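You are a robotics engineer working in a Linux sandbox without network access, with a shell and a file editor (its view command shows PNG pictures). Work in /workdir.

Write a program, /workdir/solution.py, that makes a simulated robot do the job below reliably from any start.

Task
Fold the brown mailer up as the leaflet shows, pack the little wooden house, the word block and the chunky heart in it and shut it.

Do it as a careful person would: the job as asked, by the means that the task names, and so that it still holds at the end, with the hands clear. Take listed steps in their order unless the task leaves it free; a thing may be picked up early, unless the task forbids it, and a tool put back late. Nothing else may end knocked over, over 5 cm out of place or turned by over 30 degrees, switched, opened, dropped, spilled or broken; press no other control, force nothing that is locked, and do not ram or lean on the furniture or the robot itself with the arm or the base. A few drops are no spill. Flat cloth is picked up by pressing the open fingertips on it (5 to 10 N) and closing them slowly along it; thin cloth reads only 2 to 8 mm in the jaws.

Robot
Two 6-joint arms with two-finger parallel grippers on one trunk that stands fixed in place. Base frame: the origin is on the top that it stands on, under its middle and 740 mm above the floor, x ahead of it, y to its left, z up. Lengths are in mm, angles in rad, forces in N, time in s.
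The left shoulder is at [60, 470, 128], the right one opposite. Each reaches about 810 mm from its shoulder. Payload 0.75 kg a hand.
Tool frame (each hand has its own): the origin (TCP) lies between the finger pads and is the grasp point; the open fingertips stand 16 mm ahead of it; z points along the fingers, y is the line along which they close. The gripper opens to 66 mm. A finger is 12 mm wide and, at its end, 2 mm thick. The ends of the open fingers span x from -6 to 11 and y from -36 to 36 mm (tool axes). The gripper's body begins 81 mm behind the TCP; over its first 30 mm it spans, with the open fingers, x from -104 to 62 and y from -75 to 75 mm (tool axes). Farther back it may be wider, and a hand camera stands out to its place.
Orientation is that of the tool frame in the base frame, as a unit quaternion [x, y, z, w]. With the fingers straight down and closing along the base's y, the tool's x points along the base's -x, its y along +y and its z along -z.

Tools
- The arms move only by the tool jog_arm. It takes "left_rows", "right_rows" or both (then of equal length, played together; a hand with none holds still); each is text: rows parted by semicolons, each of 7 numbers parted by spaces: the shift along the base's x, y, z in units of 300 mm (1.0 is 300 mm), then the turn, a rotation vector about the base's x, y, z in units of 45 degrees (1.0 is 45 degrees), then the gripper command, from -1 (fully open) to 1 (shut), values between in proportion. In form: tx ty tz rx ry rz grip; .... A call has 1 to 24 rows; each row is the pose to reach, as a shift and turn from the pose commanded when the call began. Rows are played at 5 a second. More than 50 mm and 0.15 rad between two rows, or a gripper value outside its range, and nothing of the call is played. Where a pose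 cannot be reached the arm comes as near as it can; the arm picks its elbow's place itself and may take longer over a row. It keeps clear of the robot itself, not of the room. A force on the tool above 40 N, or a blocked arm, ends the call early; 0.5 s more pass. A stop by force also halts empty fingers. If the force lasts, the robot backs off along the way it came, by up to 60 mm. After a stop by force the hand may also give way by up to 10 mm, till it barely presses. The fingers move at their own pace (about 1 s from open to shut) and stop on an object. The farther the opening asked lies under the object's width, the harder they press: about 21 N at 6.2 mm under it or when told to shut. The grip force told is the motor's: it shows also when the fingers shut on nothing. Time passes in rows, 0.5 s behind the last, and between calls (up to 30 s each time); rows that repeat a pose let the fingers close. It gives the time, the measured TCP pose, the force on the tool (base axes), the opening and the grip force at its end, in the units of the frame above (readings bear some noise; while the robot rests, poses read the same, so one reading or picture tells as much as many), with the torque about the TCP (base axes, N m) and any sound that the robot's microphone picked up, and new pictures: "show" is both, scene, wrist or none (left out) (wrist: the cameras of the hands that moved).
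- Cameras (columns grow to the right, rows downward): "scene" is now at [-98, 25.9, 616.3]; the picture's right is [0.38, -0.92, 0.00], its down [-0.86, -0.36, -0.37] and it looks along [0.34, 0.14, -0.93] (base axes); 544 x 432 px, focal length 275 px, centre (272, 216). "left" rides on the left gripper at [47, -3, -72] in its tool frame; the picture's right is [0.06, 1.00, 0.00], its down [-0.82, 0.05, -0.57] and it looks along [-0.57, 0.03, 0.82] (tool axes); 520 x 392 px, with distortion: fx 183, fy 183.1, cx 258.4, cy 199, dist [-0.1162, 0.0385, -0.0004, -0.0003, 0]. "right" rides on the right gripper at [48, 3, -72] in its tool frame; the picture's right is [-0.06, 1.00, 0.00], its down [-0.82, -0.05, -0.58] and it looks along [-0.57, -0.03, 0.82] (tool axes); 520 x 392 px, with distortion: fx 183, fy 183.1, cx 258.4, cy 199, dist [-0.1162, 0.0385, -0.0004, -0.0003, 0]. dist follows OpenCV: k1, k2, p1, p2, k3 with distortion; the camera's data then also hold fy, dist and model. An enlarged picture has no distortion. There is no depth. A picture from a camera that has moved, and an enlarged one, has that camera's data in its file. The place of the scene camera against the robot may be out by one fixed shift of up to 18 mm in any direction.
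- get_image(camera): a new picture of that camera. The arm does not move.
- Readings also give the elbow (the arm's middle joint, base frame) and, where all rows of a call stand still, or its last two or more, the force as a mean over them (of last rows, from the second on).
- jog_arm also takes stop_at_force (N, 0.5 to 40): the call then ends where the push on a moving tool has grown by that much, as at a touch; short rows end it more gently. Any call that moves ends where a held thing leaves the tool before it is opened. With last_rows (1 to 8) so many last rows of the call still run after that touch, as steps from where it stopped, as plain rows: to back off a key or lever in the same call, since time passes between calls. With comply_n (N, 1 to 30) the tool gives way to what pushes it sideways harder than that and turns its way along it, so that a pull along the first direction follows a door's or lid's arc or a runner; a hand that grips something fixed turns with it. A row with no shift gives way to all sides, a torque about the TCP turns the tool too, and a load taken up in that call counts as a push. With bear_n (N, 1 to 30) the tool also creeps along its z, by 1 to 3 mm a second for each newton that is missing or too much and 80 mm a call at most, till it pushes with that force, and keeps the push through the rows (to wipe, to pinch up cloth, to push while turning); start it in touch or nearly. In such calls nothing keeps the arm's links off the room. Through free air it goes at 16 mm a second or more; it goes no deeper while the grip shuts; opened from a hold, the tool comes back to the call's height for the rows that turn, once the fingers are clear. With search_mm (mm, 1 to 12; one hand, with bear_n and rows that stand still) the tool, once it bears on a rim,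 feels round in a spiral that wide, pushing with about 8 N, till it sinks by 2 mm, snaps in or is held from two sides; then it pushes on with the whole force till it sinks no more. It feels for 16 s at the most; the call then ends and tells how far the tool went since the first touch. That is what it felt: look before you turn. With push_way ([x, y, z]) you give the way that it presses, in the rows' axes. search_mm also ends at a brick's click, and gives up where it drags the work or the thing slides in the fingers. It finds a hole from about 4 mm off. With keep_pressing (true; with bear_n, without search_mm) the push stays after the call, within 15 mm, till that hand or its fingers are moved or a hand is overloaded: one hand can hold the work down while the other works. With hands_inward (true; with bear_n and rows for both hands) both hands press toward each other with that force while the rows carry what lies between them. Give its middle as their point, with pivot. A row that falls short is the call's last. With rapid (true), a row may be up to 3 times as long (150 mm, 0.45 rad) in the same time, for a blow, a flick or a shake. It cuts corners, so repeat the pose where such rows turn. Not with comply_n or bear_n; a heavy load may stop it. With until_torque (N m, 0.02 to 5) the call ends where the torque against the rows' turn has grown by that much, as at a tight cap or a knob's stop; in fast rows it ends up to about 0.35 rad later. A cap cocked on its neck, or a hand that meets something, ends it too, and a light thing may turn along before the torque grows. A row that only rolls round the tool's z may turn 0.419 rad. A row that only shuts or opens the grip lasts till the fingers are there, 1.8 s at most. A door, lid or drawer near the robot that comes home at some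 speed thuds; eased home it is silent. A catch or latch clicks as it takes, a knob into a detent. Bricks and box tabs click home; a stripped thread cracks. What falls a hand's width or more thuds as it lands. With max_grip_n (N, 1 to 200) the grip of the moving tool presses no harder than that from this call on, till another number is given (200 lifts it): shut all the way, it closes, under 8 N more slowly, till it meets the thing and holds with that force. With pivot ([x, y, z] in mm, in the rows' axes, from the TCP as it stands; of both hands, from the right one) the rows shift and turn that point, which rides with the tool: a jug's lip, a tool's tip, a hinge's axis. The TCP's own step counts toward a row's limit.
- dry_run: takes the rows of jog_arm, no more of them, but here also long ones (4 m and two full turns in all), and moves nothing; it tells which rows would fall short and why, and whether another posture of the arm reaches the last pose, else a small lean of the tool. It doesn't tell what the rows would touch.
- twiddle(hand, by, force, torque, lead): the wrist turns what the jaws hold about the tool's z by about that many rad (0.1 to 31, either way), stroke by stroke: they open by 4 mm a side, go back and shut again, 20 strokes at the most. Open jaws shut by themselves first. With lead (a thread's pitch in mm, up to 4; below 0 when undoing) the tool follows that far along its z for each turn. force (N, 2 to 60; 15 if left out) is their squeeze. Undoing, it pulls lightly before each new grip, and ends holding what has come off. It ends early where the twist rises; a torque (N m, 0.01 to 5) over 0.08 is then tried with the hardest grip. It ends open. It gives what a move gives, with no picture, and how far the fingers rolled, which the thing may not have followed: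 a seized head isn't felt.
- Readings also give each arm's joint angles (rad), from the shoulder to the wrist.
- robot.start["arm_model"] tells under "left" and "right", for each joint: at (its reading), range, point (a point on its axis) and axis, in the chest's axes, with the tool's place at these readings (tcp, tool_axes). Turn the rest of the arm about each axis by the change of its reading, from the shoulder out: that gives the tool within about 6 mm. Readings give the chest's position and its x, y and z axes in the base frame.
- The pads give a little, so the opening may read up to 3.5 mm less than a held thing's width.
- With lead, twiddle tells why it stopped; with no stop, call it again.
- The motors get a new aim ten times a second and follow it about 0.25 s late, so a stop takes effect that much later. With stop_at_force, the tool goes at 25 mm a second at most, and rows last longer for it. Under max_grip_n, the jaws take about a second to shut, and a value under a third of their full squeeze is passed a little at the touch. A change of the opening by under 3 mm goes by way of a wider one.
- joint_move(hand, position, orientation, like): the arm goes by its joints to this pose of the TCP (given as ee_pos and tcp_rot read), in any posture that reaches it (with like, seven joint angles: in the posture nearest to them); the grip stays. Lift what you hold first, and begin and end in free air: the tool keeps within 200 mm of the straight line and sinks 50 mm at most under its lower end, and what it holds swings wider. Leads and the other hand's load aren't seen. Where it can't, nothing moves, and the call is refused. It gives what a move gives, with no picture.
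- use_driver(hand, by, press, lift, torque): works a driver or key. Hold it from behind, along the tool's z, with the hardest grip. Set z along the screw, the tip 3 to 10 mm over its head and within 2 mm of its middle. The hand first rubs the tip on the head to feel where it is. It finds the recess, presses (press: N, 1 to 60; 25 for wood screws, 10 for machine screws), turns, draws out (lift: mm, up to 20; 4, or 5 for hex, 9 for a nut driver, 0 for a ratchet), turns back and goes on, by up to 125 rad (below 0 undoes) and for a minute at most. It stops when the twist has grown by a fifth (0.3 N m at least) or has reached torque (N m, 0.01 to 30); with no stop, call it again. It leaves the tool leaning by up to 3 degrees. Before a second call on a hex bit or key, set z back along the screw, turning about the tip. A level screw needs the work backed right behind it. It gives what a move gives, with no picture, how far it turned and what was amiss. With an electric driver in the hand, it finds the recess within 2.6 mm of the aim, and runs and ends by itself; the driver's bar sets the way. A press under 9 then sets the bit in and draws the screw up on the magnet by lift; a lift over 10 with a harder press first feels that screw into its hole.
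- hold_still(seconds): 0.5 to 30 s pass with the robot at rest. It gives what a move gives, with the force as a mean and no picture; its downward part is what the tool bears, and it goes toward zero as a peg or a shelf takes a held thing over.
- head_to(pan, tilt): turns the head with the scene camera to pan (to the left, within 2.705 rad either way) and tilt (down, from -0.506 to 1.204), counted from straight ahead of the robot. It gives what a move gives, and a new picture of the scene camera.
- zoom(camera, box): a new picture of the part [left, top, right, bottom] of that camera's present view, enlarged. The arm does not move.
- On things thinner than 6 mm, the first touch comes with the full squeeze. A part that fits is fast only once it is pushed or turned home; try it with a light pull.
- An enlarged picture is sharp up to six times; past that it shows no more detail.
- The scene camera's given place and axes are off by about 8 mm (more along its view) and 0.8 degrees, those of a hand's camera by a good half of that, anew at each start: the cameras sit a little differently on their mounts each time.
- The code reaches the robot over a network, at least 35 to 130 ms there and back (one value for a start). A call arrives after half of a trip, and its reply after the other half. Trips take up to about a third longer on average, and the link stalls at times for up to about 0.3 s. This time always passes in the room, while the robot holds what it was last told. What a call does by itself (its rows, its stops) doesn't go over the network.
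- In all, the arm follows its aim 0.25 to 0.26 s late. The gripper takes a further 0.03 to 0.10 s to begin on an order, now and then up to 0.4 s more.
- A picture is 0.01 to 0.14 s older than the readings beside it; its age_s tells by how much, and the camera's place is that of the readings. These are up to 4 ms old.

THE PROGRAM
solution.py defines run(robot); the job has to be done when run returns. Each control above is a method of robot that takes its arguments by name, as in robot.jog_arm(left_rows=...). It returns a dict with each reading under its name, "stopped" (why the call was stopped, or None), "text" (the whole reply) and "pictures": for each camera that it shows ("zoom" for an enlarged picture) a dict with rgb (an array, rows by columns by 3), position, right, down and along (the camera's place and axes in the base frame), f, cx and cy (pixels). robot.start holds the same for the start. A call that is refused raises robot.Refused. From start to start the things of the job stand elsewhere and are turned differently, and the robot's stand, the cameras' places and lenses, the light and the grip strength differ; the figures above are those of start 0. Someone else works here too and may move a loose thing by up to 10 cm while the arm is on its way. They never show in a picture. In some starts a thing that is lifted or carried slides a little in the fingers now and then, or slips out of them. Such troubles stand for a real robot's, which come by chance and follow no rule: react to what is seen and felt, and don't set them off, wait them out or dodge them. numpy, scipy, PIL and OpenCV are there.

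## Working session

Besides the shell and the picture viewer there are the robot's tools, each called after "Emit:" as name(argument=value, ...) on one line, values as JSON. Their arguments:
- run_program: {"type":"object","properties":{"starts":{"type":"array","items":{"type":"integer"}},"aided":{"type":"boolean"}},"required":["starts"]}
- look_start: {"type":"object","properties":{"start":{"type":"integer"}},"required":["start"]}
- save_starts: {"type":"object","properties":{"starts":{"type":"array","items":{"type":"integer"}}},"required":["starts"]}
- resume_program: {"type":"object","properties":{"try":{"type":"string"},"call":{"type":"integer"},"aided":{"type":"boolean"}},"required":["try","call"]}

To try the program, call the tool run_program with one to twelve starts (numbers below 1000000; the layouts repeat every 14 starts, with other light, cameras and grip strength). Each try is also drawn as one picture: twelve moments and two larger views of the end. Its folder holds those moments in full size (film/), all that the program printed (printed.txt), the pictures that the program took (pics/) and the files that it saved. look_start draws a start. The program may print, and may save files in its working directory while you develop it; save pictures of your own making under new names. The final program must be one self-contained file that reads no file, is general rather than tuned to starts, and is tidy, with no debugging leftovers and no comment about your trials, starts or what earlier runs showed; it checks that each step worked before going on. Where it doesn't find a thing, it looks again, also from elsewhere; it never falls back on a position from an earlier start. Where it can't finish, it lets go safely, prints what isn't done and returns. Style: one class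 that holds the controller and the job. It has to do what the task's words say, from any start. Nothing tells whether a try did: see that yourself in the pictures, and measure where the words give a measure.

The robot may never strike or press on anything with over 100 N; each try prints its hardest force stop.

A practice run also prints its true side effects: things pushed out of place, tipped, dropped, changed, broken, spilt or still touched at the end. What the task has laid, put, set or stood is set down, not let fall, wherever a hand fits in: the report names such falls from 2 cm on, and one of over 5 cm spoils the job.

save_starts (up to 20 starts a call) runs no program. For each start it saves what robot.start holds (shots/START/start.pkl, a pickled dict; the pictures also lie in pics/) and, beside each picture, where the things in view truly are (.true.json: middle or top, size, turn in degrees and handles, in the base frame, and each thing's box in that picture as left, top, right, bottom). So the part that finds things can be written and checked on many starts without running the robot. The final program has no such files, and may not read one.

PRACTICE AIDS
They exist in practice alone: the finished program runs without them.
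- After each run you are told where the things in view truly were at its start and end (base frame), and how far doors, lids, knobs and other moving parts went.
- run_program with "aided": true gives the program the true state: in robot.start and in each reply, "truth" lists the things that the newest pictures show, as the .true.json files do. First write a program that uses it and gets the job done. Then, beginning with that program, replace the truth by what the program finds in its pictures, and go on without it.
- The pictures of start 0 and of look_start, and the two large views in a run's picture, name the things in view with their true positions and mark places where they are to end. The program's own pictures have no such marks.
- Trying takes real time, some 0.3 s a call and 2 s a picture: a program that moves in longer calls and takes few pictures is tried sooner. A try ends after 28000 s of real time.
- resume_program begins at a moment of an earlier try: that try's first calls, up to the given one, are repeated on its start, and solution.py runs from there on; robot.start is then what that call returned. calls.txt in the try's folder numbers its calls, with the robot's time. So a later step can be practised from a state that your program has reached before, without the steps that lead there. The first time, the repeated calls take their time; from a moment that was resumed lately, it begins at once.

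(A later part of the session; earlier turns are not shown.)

Emit:
run_program(starts=[0,1,3,5,6,7,9,11,12,13], aided=true)

```text
start 0: the program ran to its end; ended at 394 s after 198 calls; force stops 0; side effects: none; picture: runs/058_start0/film.png
truly, at the start (base frame, mm): brown mailer middle [147.0, -43.0, 2.0], turned 81.0 degrees; little wooden house middle [105.0, 301.0, 13.0], turned 0.0 degrees; brown mailer inside top [143.0, -43.0, 3.0], turned 81.0 degrees; word block middle [185.0, 310.0, 13.0], turned -89.0 degrees; chunky heart middle [25.0, 293.0, 13.0], turned -76.0 degrees; order tray middle [105.0, 301.0, 8.0], turned -84.0 degrees; brown mailer left front ear middle [208.0, -165.0, 2.0], turned to -0.0 degrees (shut 90.0, open 0.0); brown mailer left inner wall middle [118.0, -224.0, 2.0], turned to 0.0 degrees (shut 90.0, open 0.0); brown mailer left wall top middle [123.0, -193.0, 2.0], turned to 0.0 degrees (shut 90.0, open 0.0)
truly, at the end (base frame, mm): brown mailer middle [141.0, -38.0, 2.0], turned 80.0 degrees; little wooden house middle [105.0, 301.0, 13.0], turned 0.0 degrees; brown mailer inside top [137.0, -37.0, 3.0], turned 80.0 degrees; word block middle [185.0, 310.0, 13.0], turned -89.0 degrees; chunky heart middle [25.0, 293.0, 13.0], turned -76.0 degrees; order tray middle [105.0, 301.0, 8.0], turned -84.0 degrees; brown mailer left front ear middle [200.0, -160.0, 8.0], turned to 0.1 degrees (shut 90.0, open 0.0); brown mailer left inner wall middle [110.0, -218.0, 2.0], turned to 0.0 degrees (shut 90.0, open 0.0); brown mailer left wall top middle [115.0, -187.0, 2.0], turned to -0.0 degrees (shut 90.0, open 0.0); brown mailer right inner wall middle [172.0, 142.0, 2.0], turned to -0.0 degrees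 (shut 90.0, open 0.0); brown mailer left outer wall middle [120.0, -156.0, 2.0], turned to 0.1 degrees (shut 90.0, open 0.0); brown mailer right wall top middle [167.0, 111.0, 2.0], turned to -0.0 degrees (shut 90.0, open 0.0); brown mailer right front ear middle [237.0, 57.0, 8.0], turned to 0.0 degrees (shut 90.0, open 0.0); brown mailer right outer wall middle [161.0, 80.0, 2.0], turned to 0.1 degrees (shut 90.0, open 0.0); brown mailer front wall middle [219.0, -52.0, 8.0], turned to 13.7 degrees (shut 90.0, open 0.0); brown mailer left back ear middle [44.0, -133.0, 2.0], turned to 0.3 degrees (shut 90.0, open 0.0)
truly, parts that move: brown mailer left front ear turns from 90 (shut) to 0 (open) degrees: -0 at the start, -0 to 0.1 on the way, 0.1 at the end; brown mailer left inner wall turns from 90 (shut) to 0 (open) degrees: 0 at the start, 0 to 0 on the way, 0 at the end; brown mailer left wall top turns from 90 (shut) to 0 (open) degrees: 0 at the start, -0.1 to 0 on the way, -0 at the end; brown mailer right inner wall turns from 90 (shut) to 0 (open) degrees: 0 at the start, 0 to 0 on the way, -0 at the end; brown mailer right wall top turns from 90 (shut) to 0 (open) degrees: 0 at the start, 0 to 0 on the way, -0 at the end; brown mailer right outer wall turns from 90 (shut) to 0 (open) degrees: -0 at the start, -0 to 0.6 on the way, 0.1 at the end; brown mailer right front ear turns from 90 (shut) to 0 (open) degrees: -0 at the start, -0 to -0 on the way, 0 at the end; brown mailer right back ear turns from 90 (shut) to 0 (open) degrees: 0 at the start, 0 to 0 on the way, 0 at the end
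Stopped, as bend_front did not succeed. Not done: fold the box, pack the things, shut the lid.

start 1: the program ran to its end; ended at 270 s after 146 calls; force stops 1, the hardest at 50 N; side effects: mailer on the floor; picture: runs/058_start1/film.png
truly, at the start (base frame, mm): brown mailer middle [250.0, -113.0, 2.0], turned 86.0 degrees; little wooden house middle [217.0, 333.0, 13.0], turned -3.0 degrees; brown mailer inside top [246.0, -112.0, 3.0], turned 86.0 degrees; word block middle [297.0, 337.0, 13.0], turned -92.0 degrees; chunky heart middle [136.0, 329.0, 13.0], turned -79.0 degrees; order tray middle [217.0, 333.0, 8.0], turned -87.0 degrees; brown mailer left inner wall middle [237.0, -295.0, 2.0], turned to 0.0 degrees (shut 90.0, open 0.0); brown mailer left front ear middle [321.0, -228.0, 2.0], turned to -0.0 degrees (shut 90.0, open 0.0); brown mailer left wall top middle [239.0, -264.0, 2.0], turned to 0.0 degrees (shut 90.0, open 0.0); brown mailer left outer wall middle [241.0, -232.0, 2.0], turned to -0.0 degrees (shut 90.0, open 0.0); brown mailer right inner wall middle [262.0, 69.0, 2.0], turned to 0.0 degrees (shut 90.0, open 0.0); brown mailer left back ear middle [162.0, -217.0, 2.0], turned to 0.0 degrees (shut 90.0, open 0.0); brown mailer front wall middle [330.0, -118.0, 2.0], turned to 0.0 degrees (shut 90.0, open 0.0); brown mailer right wall top middle [260.0, 38.0, 2.0], turned to 0.0 degrees (shut 90.0, open 0.0); brown mailer right front ear middle [337.0, -8.0, 2.0], turned to -0.0 degrees (shut 90.0, open 0.0); brown mailer right outer wall middle [258.0, 6.0, 2.0], turned to -0.0 degrees (shut 90.0, open 0.0)
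truly, at the end (base frame, mm): brown mailer middle [345.0, 42.0, -685.0], turned 158.0 degrees; little wooden house middle [217.0, 333.0, 13.0], turned -3.0 degrees; word block middle [297.0, 337.0, 13.0], turned -92.0 degrees; chunky heart middle [136.0, 329.0, 13.0], turned -79.0 degrees; order tray middle [217.0, 333.0, 8.0], turned -87.0 degrees
truly, parts that move: brown mailer left inner wall turns from 90 (shut) to 0 (open) degrees: 0 at the start, 0 to 0 on the way, -0 at the end; brown mailer left front ear turns from 90 (shut) to 0 (open) degrees: -0 at the start, -32.3 to 0.2 on the way, -12.5 at the end; brown mailer left wall top turns from 90 (shut) to 0 (open) degrees: 0 at the start, -0.1 to 2.8 on the way, 1.1 at the end; brown mailer left outer wall turns from 90 (shut) to 0 (open) degrees: -0 at the start, -0 to 7.2 on the way, 3 at the end; brown mailer right inner wall turns from 90 (shut) to 0 (open) degrees: 0 at the start, -0.1 to 0 on the way, -0.1 at the end; brown mailer left back ear turns from 90 (shut) to 0 (open) degrees: 0 at the start, 0 to 3.2 on the way, 1.5 at the end; brown mailer front wall turns from 90 (shut) to 0 (open) degrees: 0 at the start, 0 to 147.9 on the way, 87.7 at the end; brown mailer right wall top turns from 90 (shut) to 0 (open) degrees: 0 at the start, 0 to 0 on the way, -0 at the end
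raise_back broke off: stopped in row 4 (left hand): the force on the tool passed its limit at 50 N (the readings are from after the stop); the commanded pose is now the measured one
Stopped, as the mailer could not be made out. Not done: fold the box, pack the things, shut the lid.

start 3: the program ran to its end; ended at 1799 s after 927 calls; force stops 6, the hardest at 40 N; side effects: none; picture: runs/058_start3/film.png
truly, at the start (base frame, mm): brown mailer middle [168.0, -125.0, 2.0], turned 101.0 degrees; little wooden house middle [112.0, 300.0, 13.0], turned 159.0 degrees; brown mailer inside top [164.0, -125.0, 3.0], turned 101.0 degrees; word block middle [35.0, 320.0, 13.0], turned 70.0 degrees; chunky heart middle [190.0, 280.0, 13.0], turned 83.0 degrees; brown mailer left inner wall middle [202.0, -304.0, 2.0], turned to 0.0 degrees (shut 90.0, open 0.0); brown mailer left wall top middle [196.0, -273.0, 2.0], turned to 0.0 degrees (shut 90.0, open 0.0); order tray middle [112.0, 300.0, 8.0], turned 75.0 degrees; brown mailer left front ear middle [266.0, -218.0, 2.0], turned to -0.0 degrees (shut 90.0, open 0.0); brown mailer left outer wall middle [190.0, -242.0, 2.0], turned to -0.0 degrees (shut 90.0, open 0.0); brown mailer left back ear middle [110.0, -248.0, 2.0], turned to 0.0 degrees (shut 90.0, open 0.0); brown mailer front wall middle [247.0, -110.0, 2.0], turned to 0.0 degrees (shut 90.0, open 0.0)
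truly, at the end (base frame, mm): brown mailer middle [153.0, -38.0, 2.0], turned -80.0 degrees; little wooden house middle [165.0, 6.0, 11.0], turned 105.0 degrees; brown mailer inside top [156.0, -37.0, 3.0], turned -80.0 degrees; word block middle [178.0, -88.0, 11.0], turned 14.0 degrees; chunky heart middle [153.0, -34.0, 11.0], turned -161.0 degrees; order tray middle [112.0, 300.0, 8.0], turned 76.0 degrees; brown mailer right lid wing middle [181.0, -114.0, 100.0], turned to 89.8 degrees (shut 90.0, open 0.0); brown mailer right wall top middle [168.0, -124.0, 58.0], turned to 93.9 degrees (shut 90.0, open 0.0); brown mailer right back ear middle [197.0, -119.0, 28.0], turned to 89.5 degrees (shut 90.0, open 0.0); brown mailer right outer wall middle [169.0, -127.0, 30.0], turned to 89.5 degrees (shut 90.0, open 0.0); brown mailer right inner wall middle [167.0, -120.0, 30.0], turned to 85.4 degrees (shut 90.0, open 0.0); brown mailer right front ear middle [96.0, -145.0, 28.0], turned to -69.8 degrees (shut 90.0, open 0.0); brown mailer tuck flap middle [145.0, -39.0, 160.0], turned to 56.7 degrees (shut 90.0, open 0.0); brown mailer lid middle [186.0, -32.0, 106.0], turned to 18.6 degrees (shut 90.0, open 0.0); brown mailer left lid wing middle [152.0, 44.0, 100.0], turned to 87.7 degrees (shut 90.0, open 0.0); brown mailer left wall top middle [137.0, 49.0, 58.0], turned to 94.9 degrees (shut 90.0, open 0.0)
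truly, parts that move: brown mailer left inner wall turns from 90 (shut) to 0 (open) degrees: 0 at the start, 0 to 105.8 on the way, 84.4 at the end; brown mailer left wall top turns from 90 (shut) to 0 (open) degrees: 0 at the start, 0 to 98.3 on the way, 94.9 at the end; brown mailer left front ear turns from 90 (shut) to 0 (open) degrees: -0 at the start, -72.5 to -0 on the way, -67.8 at the end; brown mailer left outer wall turns from 90 (shut) to 0 (open) degrees: -0 at the start, -0.1 to 89.8 on the way, 89.5 at the end; brown mailer left back ear turns from 90 (shut) to 0 (open) degrees: 0 at the start, -40.4 to 145.4 on the way, 89.5 at the end; brown mailer front wall turns from 90 (shut) to 0 (open) degrees: 0 at the start, 0 to 158.4 on the way, 89.4 at the end; brown mailer right inner wall turns from 90 (shut) to 0 (open) degrees: 0 at the start, 0 to 109.3 on the way, 85.4 at the end; brown mailer right wall top turns from 90 (shut) to 0 (open) degrees: 0 at the start, 0 to 98.1 on the way, 93.9 at the end
scoop_front broke off: stopped in row 9 (right hand): the force on the tool passed its limit at 40 N (the readings are from after the stop); the commanded pose is now the measured one
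scoop_front broke off: stopped in row 8 (right hand): the force on the tool passed its limit at 40 N (the readings are from after the stop); the commanded pose is now the measured one
scoop_front broke off: stopped in row 15 (left hand): the force on the tool passed its limit at 40 N (the readings are from after the stop); the commanded pose is now the measured one
scoop_front broke off: stopped in row 7 (right hand): the force on the tool passed its limit at 40 N (the readings are from after the stop); the commanded pose is now the measured one
scoop_front broke off: stopped in row 15 (right hand): the force on the tool passed its limit at 40 N (the readings are from after the stop); the commanded pose is now the measured one
scoop_front broke off: stopped in row 13 (left hand): the force on the tool passed its limit at 40 N (the readings are from after the stop); the commanded pose is now the measured one
pack broke off: there is no room for the word block
tuck_in broke off: stopped in row 3 (right hand): the held thing left the tool; the commanded pose is now the measured one
Stopped, as the mailer could not be made out. Not done: shut the lid.

start 5: the program ran to its end; ended at 584 s after 309 calls; force stops 3, the hardest at 40 N; side effects: none; picture: runs/058_start5/film.png
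truly, at the start (base frame, mm): brown mailer middle [194.0, -11.0, 2.0], turned 60.0 degrees; little wooden house middle [215.0, 310.0, 13.0], turned 179.0 degrees; brown mailer inside top [190.0, -9.0, 3.0], turned 60.0 degrees; word block middle [135.0, 303.0, 13.0], turned 90.0 degrees; chunky heart middle [296.0, 317.0, 13.0], turned 103.0 degrees; order tray middle [215.0, 310.0, 8.0], turned 95.0 degrees; brown mailer right inner wall middle [286.0, 146.0, 2.0], turned to 0.0 degrees (shut 90.0, open 0.0); brown mailer right wall top middle [270.0, 119.0, 2.0], turned to 0.0 degrees (shut 90.0, open 0.0); brown mailer right back ear middle [181.0, 124.0, 2.0], turned to 0.0 degrees (shut 90.0, open 0.0); brown mailer right outer wall middle [254.0, 92.0, 2.0], turned to -0.0 degrees (shut 90.0, open 0.0); brown mailer right lid wing middle [105.0, 156.0, 2.0], turned to 0.0 degrees (shut 90.0, open 0.0); brown mailer right front ear middle [318.0, 44.0, 2.0], turned to -0.0 degrees (shut 90.0, open 0.0); brown mailer left front ear middle [207.0, -147.0, 2.0], turned to -0.0 degrees (shut 90.0, open 0.0)
truly, at the end (base frame, mm): brown mailer middle [173.0, 18.0, 2.0], turned 60.0 degrees; little wooden house middle [215.0, 310.0, 13.0], turned 179.0 degrees; brown mailer inside top [170.0, 20.0, 3.0], turned 60.0 degrees; word block middle [135.0, 303.0, 13.0], turned 90.0 degrees; chunky heart middle [296.0, 317.0, 13.0], turned 103.0 degrees; order tray middle [215.0, 310.0, 8.0], turned 95.0 degrees; brown mailer right inner wall middle [265.0, 176.0, 2.0], turned to -0.0 degrees (shut 90.0, open 0.0); brown mailer right wall top middle [249.0, 149.0, 2.0], turned to 0.0 degrees (shut 90.0, open 0.0); brown mailer right back ear middle [159.0, 153.0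, 2.0], turned to 0.5 degrees (shut 90.0, open 0.0); brown mailer right outer wall middle [233.0, 121.0, 2.0], turned to 0.0 degrees (shut 90.0, open 0.0); brown mailer right lid wing middle [84.0, 185.0, 2.0], turned to 0.0 degrees (shut 90.0, open 0.0); brown mailer left front ear middle [186.0, -117.0, 10.0], turned to 0.5 degrees (shut 90.0, open 0.0); brown mailer right front ear middle [296.0, 74.0, 10.0], turned to 0.7 degrees (shut 90.0, open 0.0); brown mailer left inner wall middle [82.0, -140.0, 2.0], turned to -0.1 degrees (shut 90.0, open 0.0); brown mailer left wall top middle [98.0, -113.0, 2.0], turned to -0.1 degrees (shut 90.0, open 0.0); brown mailer left outer wall middle [114.0, -86.0, 2.0], turned to 0.1 degrees (shut 90.0, open 0.0)
truly, parts that move: brown mailer right inner wall turns from 90 (shut) to 0 (open) degrees: 0 at the start, 0 to 0 on the way, -0 at the end; brown mailer right wall top turns from 90 (shut) to 0 (open) degrees: 0 at the start, 0 to 0.1 on the way, 0 at the end; brown mailer right back ear turns from 90 (shut) to 0 (open) degrees: 0 at the start, 0 to 0.6 on the way, 0.5 at the end; brown mailer right outer wall turns from 90 (shut) to 0 (open) degrees: -0 at the start, -0 to 1 on the way, 0 at the end; brown mailer right lid wing turns from 90 (shut) to 0 (open) degrees: 0 at the start, 0 to 0 on the way, 0 at the end; brown mailer right front ear turns from 90 (shut) to 0 (open) degrees: -0 at the start, -0 to 0.9 on the way, 0.7 at the end; brown mailer left front ear turns from 90 (shut) to 0 (open) degrees: -0 at the start, -0 to 0.7 on the way, 0.5 at the end; brown mailer lid turns from 90 (shut) to 0 (open) degrees: -0 at the start, -0.3 to 0.2 on the way, -0 at the end
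scoop_front broke off: stopped in row 3 (left hand): the force on the tool passed its limit at 40 N (the readings are from after the stop); the commanded pose is now the measured one
scoop_front broke off: stopped in row 3 (left hand): the force on the tool passed its limit at 40 N (the readings are from after the stop); the commanded pose is now the measured one
scoop_front broke off: stopped in row 3 (right hand): the force on the tool passed its limit at 40 N (the readings are from after the stop); the commanded pose is now the measured one
Stopped, as bend_front did not succeed. Not done: fold the box, pack the things, shut the lid.

start 6: the program ran to its end; ended at 284 s after 151 calls; force stops 1, the hardest at 44 N; side effects: none; picture: runs/058_start6/film.png
truly, at the start (base frame, mm): brown mailer middle [215.0, -33.0, 2.0], turned 95.0 degrees; little wooden house middle [74.0, 311.0, 13.0], turned 174.0 degrees; brown mailer inside top [211.0, -33.0, 3.0], turned 95.0 degrees; word block middle [-6.0, 311.0, 13.0], turned 85.0 degrees; chunky heart middle [154.0, 312.0, 13.0], turned 98.0 degrees; order tray middle [74.0, 311.0, 8.0], turned 90.0 degrees; brown mailer left inner wall middle [230.0, -215.0, 2.0], turned to 0.0 degrees (shut 90.0, open 0.0); brown mailer right inner wall middle [200.0, 149.0, 2.0], turned to 0.0 degrees (shut 90.0, open 0.0); brown mailer left wall top middle [228.0, -183.0, 2.0], turned to 0.0 degrees (shut 90.0, open 0.0); brown mailer left front ear middle [304.0, -136.0, 2.0], turned to -0.0 degrees (shut 90.0, open 0.0); brown mailer right wall top middle [203.0, 118.0, 2.0], turned to 0.0 degrees (shut 90.0, open 0.0); brown mailer left outer wall middle [225.0, -152.0, 2.0], turned to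 -0.0 degrees (shut 90.0, open 0.0); brown mailer right front ear middle [286.0, 84.0, 2.0], turned to -0.0 degrees (shut 90.0, open 0.0); brown mailer right outer wall middle [206.0, 87.0, 2.0], turned to -0.0 degrees (shut 90.0, open 0.0)
truly, at the end (base frame, mm): brown mailer middle [458.0, -59.0, -696.0], turned -91.0 degrees; little wooden house middle [74.0, 311.0, 13.0], turned 174.0 degrees; word block middle [-6.0, 311.0, 13.0], turned 85.0 degrees; chunky heart middle [154.0, 312.0, 13.0], turned 98.0 degrees; order tray middle [74.0, 311.0, 8.0], turned 90.0 degrees
truly, parts that move: brown mailer left inner wall turns from 90 (shut) to 0 (open) degrees: 0 at the start, 0 to 0 on the way, -0 at the end; brown mailer right inner wall turns from 90 (shut) to 0 (open) degrees: 0 at the start, 0 to 0 on the way, -0 at the end; brown mailer left wall top turns from 90 (shut) to 0 (open) degrees: 0 at the start, -0.1 to 2.8 on the way, 1.3 at the end; brown mailer left front ear turns from 90 (shut) to 0 (open) degrees: -0 at the start, -27.9 to 0.1 on the way, -12.2 at the end; brown mailer right wall top turns from 90 (shut) to 0 (open) degrees: 0 at the start, 0 to 0 on the way, 0 at the end; brown mailer left outer wall turns from 90 (shut) to 0 (open) degrees: -0 at the start, -0 to 6.8 on the way, 3.6 at the end; brown mailer right front ear turns from 90 (shut) to 0 (open) degrees: -0 at the start, -27.9 to 0.4 on the way, -13.2 at the end; brown mailer right outer wall turns from 90 (shut) to 0 (open) degrees: -0 at the start, -0 to 0.7 on the way, 0.1 at the end
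raise_back broke off: stopped in row 4 (left hand): the force on the tool passed its limit at 44 N (the readings are from after the stop); the commanded pose is now the measured one
Stopped, as the mailer could not be made out. Not done: fold the box, pack the things, shut the lid.

start 7: the program ran to its end; ended at 1733 s after 858 calls; force stops 2, the hardest at 41 N; side effects: none; picture: runs/058_start7/film.png
truly, at the start (base frame, mm): brown mailer middle [132.0, -144.0, 2.0], turned 78.0 degrees; little wooden house middle [83.0, 265.0, 13.0], turned -164.0 degrees; brown mailer inside top [128.0, -143.0, 3.0], turned 78.0 degrees; word block middle [8.0, 236.0, 13.0], turned 107.0 degrees; chunky heart middle [158.0, 296.0, 13.0], turned 120.0 degrees; brown mailer right front ear middle [233.0, -52.0, 2.0], turned to -0.0 degrees (shut 90.0, open 0.0); brown mailer right inner wall middle [170.0, 35.0, 2.0], turned to 0.0 degrees (shut 90.0, open 0.0); brown mailer right wall top middle [164.0, 4.0, 2.0], turned to 0.0 degrees (shut 90.0, open 0.0); brown mailer right outer wall middle [157.0, -27.0, 2.0], turned to -0.0 degrees (shut 90.0, open 0.0); brown mailer front wall middle [211.0, -160.0, 2.0], turned to 0.0 degrees (shut 90.0, open 0.0); brown mailer right back ear middle [77.0, -19.0, 2.0], turned to 0.0 degrees (shut 90.0, open 0.0); brown mailer back wall middle [53.0, -127.0, 2.0], turned to -0.0 degrees (shut 90.0, open 0.0); order tray middle [83.0, 265.0, 8.0], turned 112.0 degrees; brown mailer left front ear middle [187.0, -268.0, 2.0], turned to -0.0 degrees (shut 90.0, open 0.0); brown mailer left outer wall middle [108.0, -261.0, 2.0], turned to -0.0 degrees (shut 90.0, open 0.0); brown mailer lid middle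 [-25.0, -110.0, 2.0], turned to -0.0 degrees (shut 90.0, open 0.0)
truly, at the end (base frame, mm): brown mailer middle [197.0, -23.0, 2.0], turned -94.0 degrees; little wooden house middle [213.0, 21.0, 11.0], turned 88.0 degrees; brown mailer inside top [201.0, -24.0, 3.0], turned -94.0 degrees; word block middle [206.0, -77.0, 11.0], turned -4.0 degrees; chunky heart middle [192.0, -26.0, 11.0], turned -7.0 degrees; order tray middle [83.0, 267.0, 8.0], turned 112.0 degrees; brown mailer right wall top middle [192.0, -111.0, 58.0], turned to 94.8 degrees (shut 90.0, open 0.0); brown mailer right back ear middle [221.0, -113.0, 28.0], turned to 89.5 degrees (shut 90.0, open 0.0); brown mailer right outer wall middle [192.0, -114.0, 30.0], turned to 89.5 degrees (shut 90.0, open 0.0); brown mailer right inner wall middle [192.0, -107.0, 30.0], turned to 84.4 degrees (shut 90.0, open 0.0); brown mailer right lid wing middle [193.0, -103.0, 35.0], turned to 88.9 degrees (shut 90.0, open 0.0); brown mailer right front ear middle [117.0, -114.0, 28.0], turned to -69.0 degrees (shut 90.0, open 0.0); brown mailer left wall top middle [203.0, 64.0, 58.0], turned to 94.9 degrees (shut 90.0, open 0.0); brown mailer left outer wall middle [203.0, 68.0, 30.0], turned to 89.5 degrees (shut 90.0, open 0.0); brown mailer left back ear middle [232.0, 62.0, 28.0], turned to 89.5 degrees (shut 90.0, open 0.0); brown mailer left inner wall middle [203.0, 60.0, 30.0], turned to 84.4 degrees (shut 90.0, open 0.0)
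truly, parts that move: brown mailer right front ear turns from 90 (shut) to 0 (open) degrees: -0 at the start, -75.9 to 0.6 on the way, -69 at the end; brown mailer right inner wall turns from 90 (shut) to 0 (open) degrees: 0 at the start, 0 to 99.1 on the way, 84.4 at the end; brown mailer right wall top turns from 90 (shut) to 0 (open) degrees: 0 at the start, 0 to 99.2 on the way, 94.8 at the end; brown mailer right outer wall turns from 90 (shut) to 0 (open) degrees: -0 at the start, -0.1 to 90.1 on the way, 89.5 at the end; brown mailer front wall turns from 90 (shut) to 0 (open) degrees: 0 at the start, 0 to 159.4 on the way, 88.4 at the end; brown mailer right back ear turns from 90 (shut) to 0 (open) degrees: 0 at the start, -52.1 to 139 on the way, 89.5 at the end; brown mailer back wall turns from 90 (shut) to 0 (open) degrees: -0 at the start, -0.6 to 154.4 on the way, 91.3 at the end; brown mailer left front ear turns from 90 (shut) to 0 (open) degrees: -0 at the start, -73.3 to 0.2 on the way, -66.7 at the end
bend_front broke off: stopped in row 3 (right hand): the force on the tool passed its limit at 41 N (the readings are from after the stop) (hand on the other arm); the commanded pose is now the measured one
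bend_front broke off: stopped in row 4 (left hand): the force on the tool passed its limit at 40 N (the readings are from after the stop) (hand on the other arm); the commanded pose is now the measured one
move_mailer broke off: the right hand cannot reach its work
The mailer is folded, packed and shut.

start 9: the program ran to its end; ended at 323 s after 177 calls; force stops 1, the hardest at 47 N; side effects: none; picture: runs/058_start9/film.png
truly, at the start (base frame, mm): brown mailer middle [185.0, -36.0, 2.0], turned 124.0 degrees; little wooden house middle [125.0, 251.0, 13.0], turned 166.0 degrees; brown mailer inside top [182.0, -39.0, 3.0], turned 124.0 degrees; word block middle [46.0, 263.0, 13.0], turned 77.0 degrees; chunky heart middle [205.0, 240.0, 13.0], turned 90.0 degrees; brown mailer front wall middle [252.0, 9.0, 2.0], turned to 0.0 degrees (shut 90.0, open 0.0); brown mailer left front ear middle [313.0, -83.0, 2.0], turned to -0.0 degrees (shut 90.0, open 0.0); brown mailer right front ear middle [190.0, 100.0, 2.0], turned to -0.0 degrees (shut 90.0, open 0.0); brown mailer left outer wall middle [252.0, -136.0, 2.0], turned to -0.0 degrees (shut 90.0, open 0.0); brown mailer right outer wall middle [119.0, 63.0, 2.0], turned to -0.0 degrees (shut 90.0, open 0.0); brown mailer left wall top middle [270.0, -162.0, 2.0], turned to 0.0 degrees (shut 90.0, open 0.0); brown mailer back wall middle [118.0, -82.0, 2.0], turned to -0.0 degrees (shut 90.0, open 0.0); brown mailer right wall top middle [101.0, 89.0, 2.0], turned to 0.0 degrees (shut 90.0, open 0.0); brown mailer left inner wall middle [288.0, -188.0, 2.0], turned to 0.0 degrees (shut 90.0, open 0.0); brown mailer left back ear middle [181.0, -172.0, 2.0], turned to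 0.0 degrees (shut 90.0, open 0.0); brown mailer right inner wall middle [83.0, 115.0, 2.0], turned to 0.0 degrees (shut 90.0, open 0.0)
truly, at the end (base frame, mm): brown mailer middle [508.0, -124.0, -695.0], turned -93.0 degrees; little wooden house middle [125.0, 251.0, 13.0], turned 166.0 degrees; word block middle [46.0, 263.0, 13.0], turned 77.0 degrees; chunky heart middle [205.0, 240.0, 13.0], turned 90.0 degrees; order tray middle [125.0, 251.0, 8.0], turned 82.0 degrees
truly, parts that move: brown mailer front wall turns from 90 (shut) to 0 (open) degrees: 0 at the start, 0 to 148.9 on the way, 87.1 at the end; brown mailer left front ear turns from 90 (shut) to 0 (open) degrees: -0 at the start, -36.5 to 0.4 on the way, -17.1 at the end; brown mailer right front ear turns from 90 (shut) to 0 (open) degrees: -0 at the start, -36.5 to 0.1 on the way, -17.2 at the end; brown mailer left outer wall turns from 90 (shut) to 0 (open) degrees: -0 at the start, -0 to 6.4 on the way, 3.5 at the end; brown mailer right outer wall turns from 90 (shut) to 0 (open) degrees: -0 at the start, -0 to 1 on the way, 0.3 at the end; brown mailer left wall top turns from 90 (shut) to 0 (open) degrees: 0 at the start, 0 to 2.6 on the way, 1.2 at the end; brown mailer back wall turns from 90 (shut) to 0 (open) degrees: -0 at the start, -0.1 to 0.3 on the way, -0.1 at the end; brown mailer right wall top turns from 90 (shut) to 0 (open) degrees: 0 at the start, -0.1 to 0 on the way, -0.1 at the end
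raise_back broke off: stopped in row 4 (left hand): the force on the tool passed its limit at 47 N (the readings are from after the stop); the commanded pose is now the measured one
Stopped, as the mailer could not be made out. Not done: fold the box, pack the things, shut the lid.

start 11: the program ran to its end; ended at 528 s after 284 calls; force stops 0; side effects: none; picture: runs/058_start11/film.png
truly, at the start (base frame, mm): brown mailer middle [200.0, -116.0, 2.0], turned 66.0 degrees; little wooden house middle [86.0, 214.0, 13.0], turned 12.0 degrees; brown mailer inside top [196.0, -115.0, 3.0], turned 66.0 degrees; word block middle [162.0, 239.0, 13.0], turned -77.0 degrees; chunky heart middle [9.0, 188.0, 13.0], turned -64.0 degrees; brown mailer right wall top middle [262.0, 21.0, 2.0], turned to 0.0 degrees (shut 90.0, open 0.0); brown mailer right outer wall middle [249.0, -8.0, 2.0], turned to -0.0 degrees (shut 90.0, open 0.0); brown mailer right front ear middle [318.0, -49.0, 2.0], turned to -0.0 degrees (shut 90.0, open 0.0); brown mailer right inner wall middle [275.0, 50.0, 2.0], turned to 0.0 degrees (shut 90.0, open 0.0); brown mailer right back ear middle [173.0, 17.0, 2.0], turned to 0.0 degrees (shut 90.0, open 0.0); brown mailer front wall middle [273.0, -150.0, 2.0], turned to 0.0 degrees (shut 90.0, open 0.0); brown mailer back wall middle [126.0, -83.0, 2.0], turned to -0.0 degrees (shut 90.0, open 0.0); brown mailer right lid wing middle [95.0, 41.0, 2.0], turned to 0.0 degrees (shut 90.0, open 0.0); brown mailer lid middle [54.0, -50.0, 2.0], turned to -0.0 degrees (shut 90.0, open 0.0); brown mailer left front ear middle [227.0, -250.0, 2.0], turned to -0.0 degrees (shut 90.0, open 0.0); brown mailer left outer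 wall middle [150.0, -225.0, 2.0], turned to -0.0 degrees (shut 90.0, open 0.0)
truly, at the end (base frame, mm): brown mailer middle [214.0, -77.0, 2.0], turned -93.0 degrees; little wooden house middle [85.0, 213.0, 13.0], turned 12.0 degrees; brown mailer inside top [218.0, -78.0, 3.0], turned -93.0 degrees; word block middle [161.0, 238.0, 13.0], turned -77.0 degrees; chunky heart middle [9.0, 188.0, 13.0], turned -64.0 degrees; brown mailer right inner wall middle [205.0, -260.0, 2.0], turned to -0.0 degrees (shut 90.0, open 0.0); brown mailer right lid wing middle [350.0, -185.0, 64.0], turned to 1.2 degrees (shut 90.0, open 0.0); brown mailer right wall top middle [207.0, -229.0, 2.0], turned to -0.1 degrees (shut 90.0, open 0.0); brown mailer right back ear middle [281.0, -191.0, 21.0], turned to 11.3 degrees (shut 90.0, open 0.0); brown mailer right outer wall middle [208.0, -197.0, 2.0], turned to 0.2 degrees (shut 90.0, open 0.0); brown mailer right front ear middle [148.0, -183.0, 28.0], turned to -19.4 degrees (shut 90.0, open 0.0); order tray middle [85.0, 213.0, 8.0], turned -72.0 degrees; brown mailer lid middle [355.0, -85.0, 64.0], turned to 0.6 degrees (shut 90.0, open 0.0); brown mailer tuck flap middle [417.0, -88.0, 108.0], turned to -0.4 degrees (shut 90.0, open 0.0); brown mailer back wall middle [290.0, -81.0, 18.0], turned to 35.0 degrees (shut 90.0, open 0.0); brown mailer left inner wall middle [224.0, 105.0, 3.0], turned to 1.2 degrees (shut 90.0, open 0.0)
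truly, parts that move: brown mailer right wall top turns from 90 (shut) to 0 (open) degrees: 0 at the start, -0.1 to 0 on the way, -0.1 at the end; brown mailer right outer wall turns from 90 (shut) to 0 (open) degrees: -0 at the start, -0.1 to 1.1 on the way, 0.2 at the end; brown mailer right front ear turns from 90 (shut) to 0 (open) degrees: -0 at the start, -41.4 to -0 on the way, -19.4 at the end; brown mailer right inner wall turns from 90 (shut) to 0 (open) degrees: 0 at the start, 0 to 0 on the way, -0 at the end; brown mailer right back ear turns from 90 (shut) to 0 (open) degrees: 0 at the start, 0 to 12.5 on the way, 11.3 at the end; brown mailer front wall turns from 90 (shut) to 0 (open) degrees: 0 at the start, 0 to 150.1 on the way, 88.9 at the end; brown mailer back wall turns from 90 (shut) to 0 (open) degrees: -0 at the start, -0.3 to 71.8 on the way, 35 at the end; brown mailer right lid wing turns from 90 (shut) to 0 (open) degrees: 0 at the start, 0 to 1.4 on the way, 1.2 at the end
bend_back broke off: stopped in row 6 (right hand): the arm was blocked; the commanded pose is now the measured one
bend_back broke off: stopped in row 8 (right hand): the arm was blocked; the commanded pose is now the measured one
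bend_back broke off: the left hand cannot reach its work
bend_back broke off: stopped in row 7 (right hand): the arm was blocked; the commanded pose is now the measured one
bend_back broke off: the left hand cannot reach its work
Stopped, as bend_back did not succeed. Not done: fold the box, pack the things, shut the lid.

start 12: the program ran to its end; ended at 334 s after 177 calls; force stops 2, the hardest at 42 N; side effects: none; picture: runs/058_start12/film.png
truly, at the start (base frame, mm): brown mailer middle [171.0, -74.0, 2.0], turned 107.0 degrees; little wooden house middle [74.0, 235.0, 13.0], turned -173.0 degrees; brown mailer inside top [167.0, -75.0, 3.0], turned 107.0 degrees; word block middle [-4.0, 217.0, 13.0], turned 98.0 degrees; chunky heart middle [153.0, 253.0, 13.0], turned 111.0 degrees; brown mailer left inner wall middle [224.0, -249.0, 2.0], turned to 0.0 degrees (shut 90.0, open 0.0); brown mailer left wall top middle [215.0, -219.0, 2.0], turned to 0.0 degrees (shut 90.0, open 0.0); brown mailer left front ear middle [279.0, -157.0, 2.0], turned to -0.0 degrees (shut 90.0, open 0.0); brown mailer left outer wall middle [206.0, -189.0, 2.0], turned to -0.0 degrees (shut 90.0, open 0.0); brown mailer left back ear middle [127.0, -203.0, 2.0], turned to 0.0 degrees (shut 90.0, open 0.0)
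truly, at the end (base frame, mm): brown mailer middle [456.0, -141.0, -696.0], turned -85.0 degrees; little wooden house middle [74.0, 235.0, 13.0], turned -173.0 degrees; brown mailer inside top [452.0, -141.0, -698.0], turned -85.0 degrees; word block middle [-4.0, 217.0, 13.0], turned 98.0 degrees; chunky heart middle [153.0, 253.0, 13.0], turned 111.0 degrees; order tray middle [74.0, 235.0, 8.0], turned 103.0 degrees
truly, parts that move: brown mailer left inner wall turns from 90 (shut) to 0 (open) degrees: 0 at the start, -0.1 to 0 on the way, -0.1 at the end; brown mailer left wall top turns from 90 (shut) to 0 (open) degrees: 0 at the start, -0.1 to 2.9 on the way, 1.2 at the end; brown mailer left front ear turns from 90 (shut) to 0 (open) degrees: -0 at the start, -35.4 to 0.6 on the way, -16 at the end; brown mailer left outer wall turns from 90 (shut) to 0 (open) degrees: -0 at the start, -0 to 6.3 on the way, 3.8 at the end; brown mailer left back ear turns from 90 (shut) to 0 (open) degrees: 0 at the start, 0 to 3.7 on the way, 1.8 at the end; brown mailer right inner wall turns from 90 (shut) to 0 (open) degrees: 0 at the start, 0 to 0 on the way, -0 at the end; brown mailer right front ear turns from 90 (shut) to 0 (open) degrees: -0 at the start, -50.5 to 0.6 on the way, -50.4 at the end; brown mailer right wall top turns from 90 (shut) to 0 (open) degrees: 0 at the start, -0.1 to 0 on the way, -0.1 at the end
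scoop_front broke off: stopped in row 3 (left hand): the force on the tool passed its limit at 40 N (the readings are from after the stop); the commanded pose is now the measured one
raise_back broke off: stopped in row 4 (left hand): the force on the tool passed its limit at 42 N (the readings are from after the stop); the commanded pose is now the measured one
Stopped, as the mailer could not be made out. Not done: fold the box, pack the things, shut the lid.

start 13: the program ran to its end; ended at 288 s after 158 calls; force stops 1, the hardest at 44 N; side effects: none; picture: runs/058_start13/film.png
truly, at the start (base frame, mm): brown mailer middle [145.0, -62.0, 2.0], turned 108.0 degrees; little wooden house middle [99.0, 255.0, 13.0], turned 143.0 degrees; brown mailer inside top [141.0, -63.0, 3.0], turned 108.0 degrees; word block middle [30.0, 297.0, 13.0], turned 54.0 degrees; chunky heart middle [168.0, 213.0, 13.0], turned 67.0 degrees; brown mailer front wall middle [222.0, -36.0, 2.0], turned to 0.0 degrees (shut 90.0, open 0.0); brown mailer right front ear middle [186.0, 68.0, 2.0], turned to -0.0 degrees (shut 90.0, open 0.0); brown mailer left front ear middle [255.0, -141.0, 2.0], turned to -0.0 degrees (shut 90.0, open 0.0); brown mailer right outer wall middle [107.0, 52.0, 2.0], turned to 0.0 degrees (shut 90.0, open 0.0); brown mailer right wall top middle [97.0, 82.0, 2.0], turned to 0.0 degrees (shut 90.0, open 0.0); brown mailer left outer wall middle [183.0, -175.0, 2.0], turned to -0.0 degrees (shut 90.0, open 0.0); brown mailer right inner wall middle [88.0, 112.0, 2.0], turned to 0.0 degrees (shut 90.0, open 0.0); brown mailer left wall top middle [193.0, -205.0, 2.0], turned to 0.0 degrees (shut 90.0, open 0.0); brown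 mailer back wall middle [68.0, -87.0, 2.0], turned to -0.0 degrees (shut 90.0, open 0.0); brown mailer left inner wall middle [202.0, -235.0, 2.0], turned to 0.0 degrees (shut 90.0, open 0.0); brown mailer right back ear middle [35.0, 18.0, 2.0], turned to 0.0 degrees (shut 90.0, open 0.0)
truly, at the end (base frame, mm): brown mailer middle [679.0, -240.0, -696.0], turned -104.0 degrees; little wooden house middle [99.0, 256.0, 13.0], turned 143.0 degrees; brown mailer inside top [675.0, -239.0, -698.0], turned -104.0 degrees; word block middle [30.0, 297.0, 13.0], turned 54.0 degrees; chunky heart middle [168.0, 214.0, 13.0], turned 67.0 degrees; order tray middle [99.0, 256.0, 8.0], turned 59.0 degrees
truly, parts that move: brown mailer front wall turns from 90 (shut) to 0 (open) degrees: 0 at the start, 0 to 147.1 on the way, 83.4 at the end; brown mailer right front ear turns from 90 (shut) to 0 (open) degrees: -0 at the start, -50.5 to 0.1 on the way, -50.3 at the end; brown mailer left front ear turns from 90 (shut) to 0 (open) degrees: -0 at the start, -28.6 to -0 on the way, -12.1 at the end; brown mailer right outer wall turns from 90 (shut) to 0 (open) degrees: 0 at the start, 0 to 0.3 on the way, -0 at the end; brown mailer right wall top turns from 90 (shut) to 0 (open) degrees: 0 at the start, 0 to 0 on the way, -0 at the end; brown mailer left outer wall turns from 90 (shut) to 0 (open) degrees: -0 at the start, -0 to 8.8 on the way, 3.2 at the end; brown mailer right inner wall turns from 90 (shut) to 0 (open) degrees: 0 at the start, 0 to 0 on the way, -0 at the end; brown mailer left wall top turns from 90 (shut) to 0 (open) degrees: 0 at the start, 0 to 1.7 on the way, 1.3 at the end
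raise_back broke off: stopped in row 4 (left hand): the force on the tool passed its limit at 44 N (the readings are from after the stop); the commanded pose is now the measured one
Stopped, as the mailer could not be made out. Not done: fold the box, pack the things, shut the lid.
```

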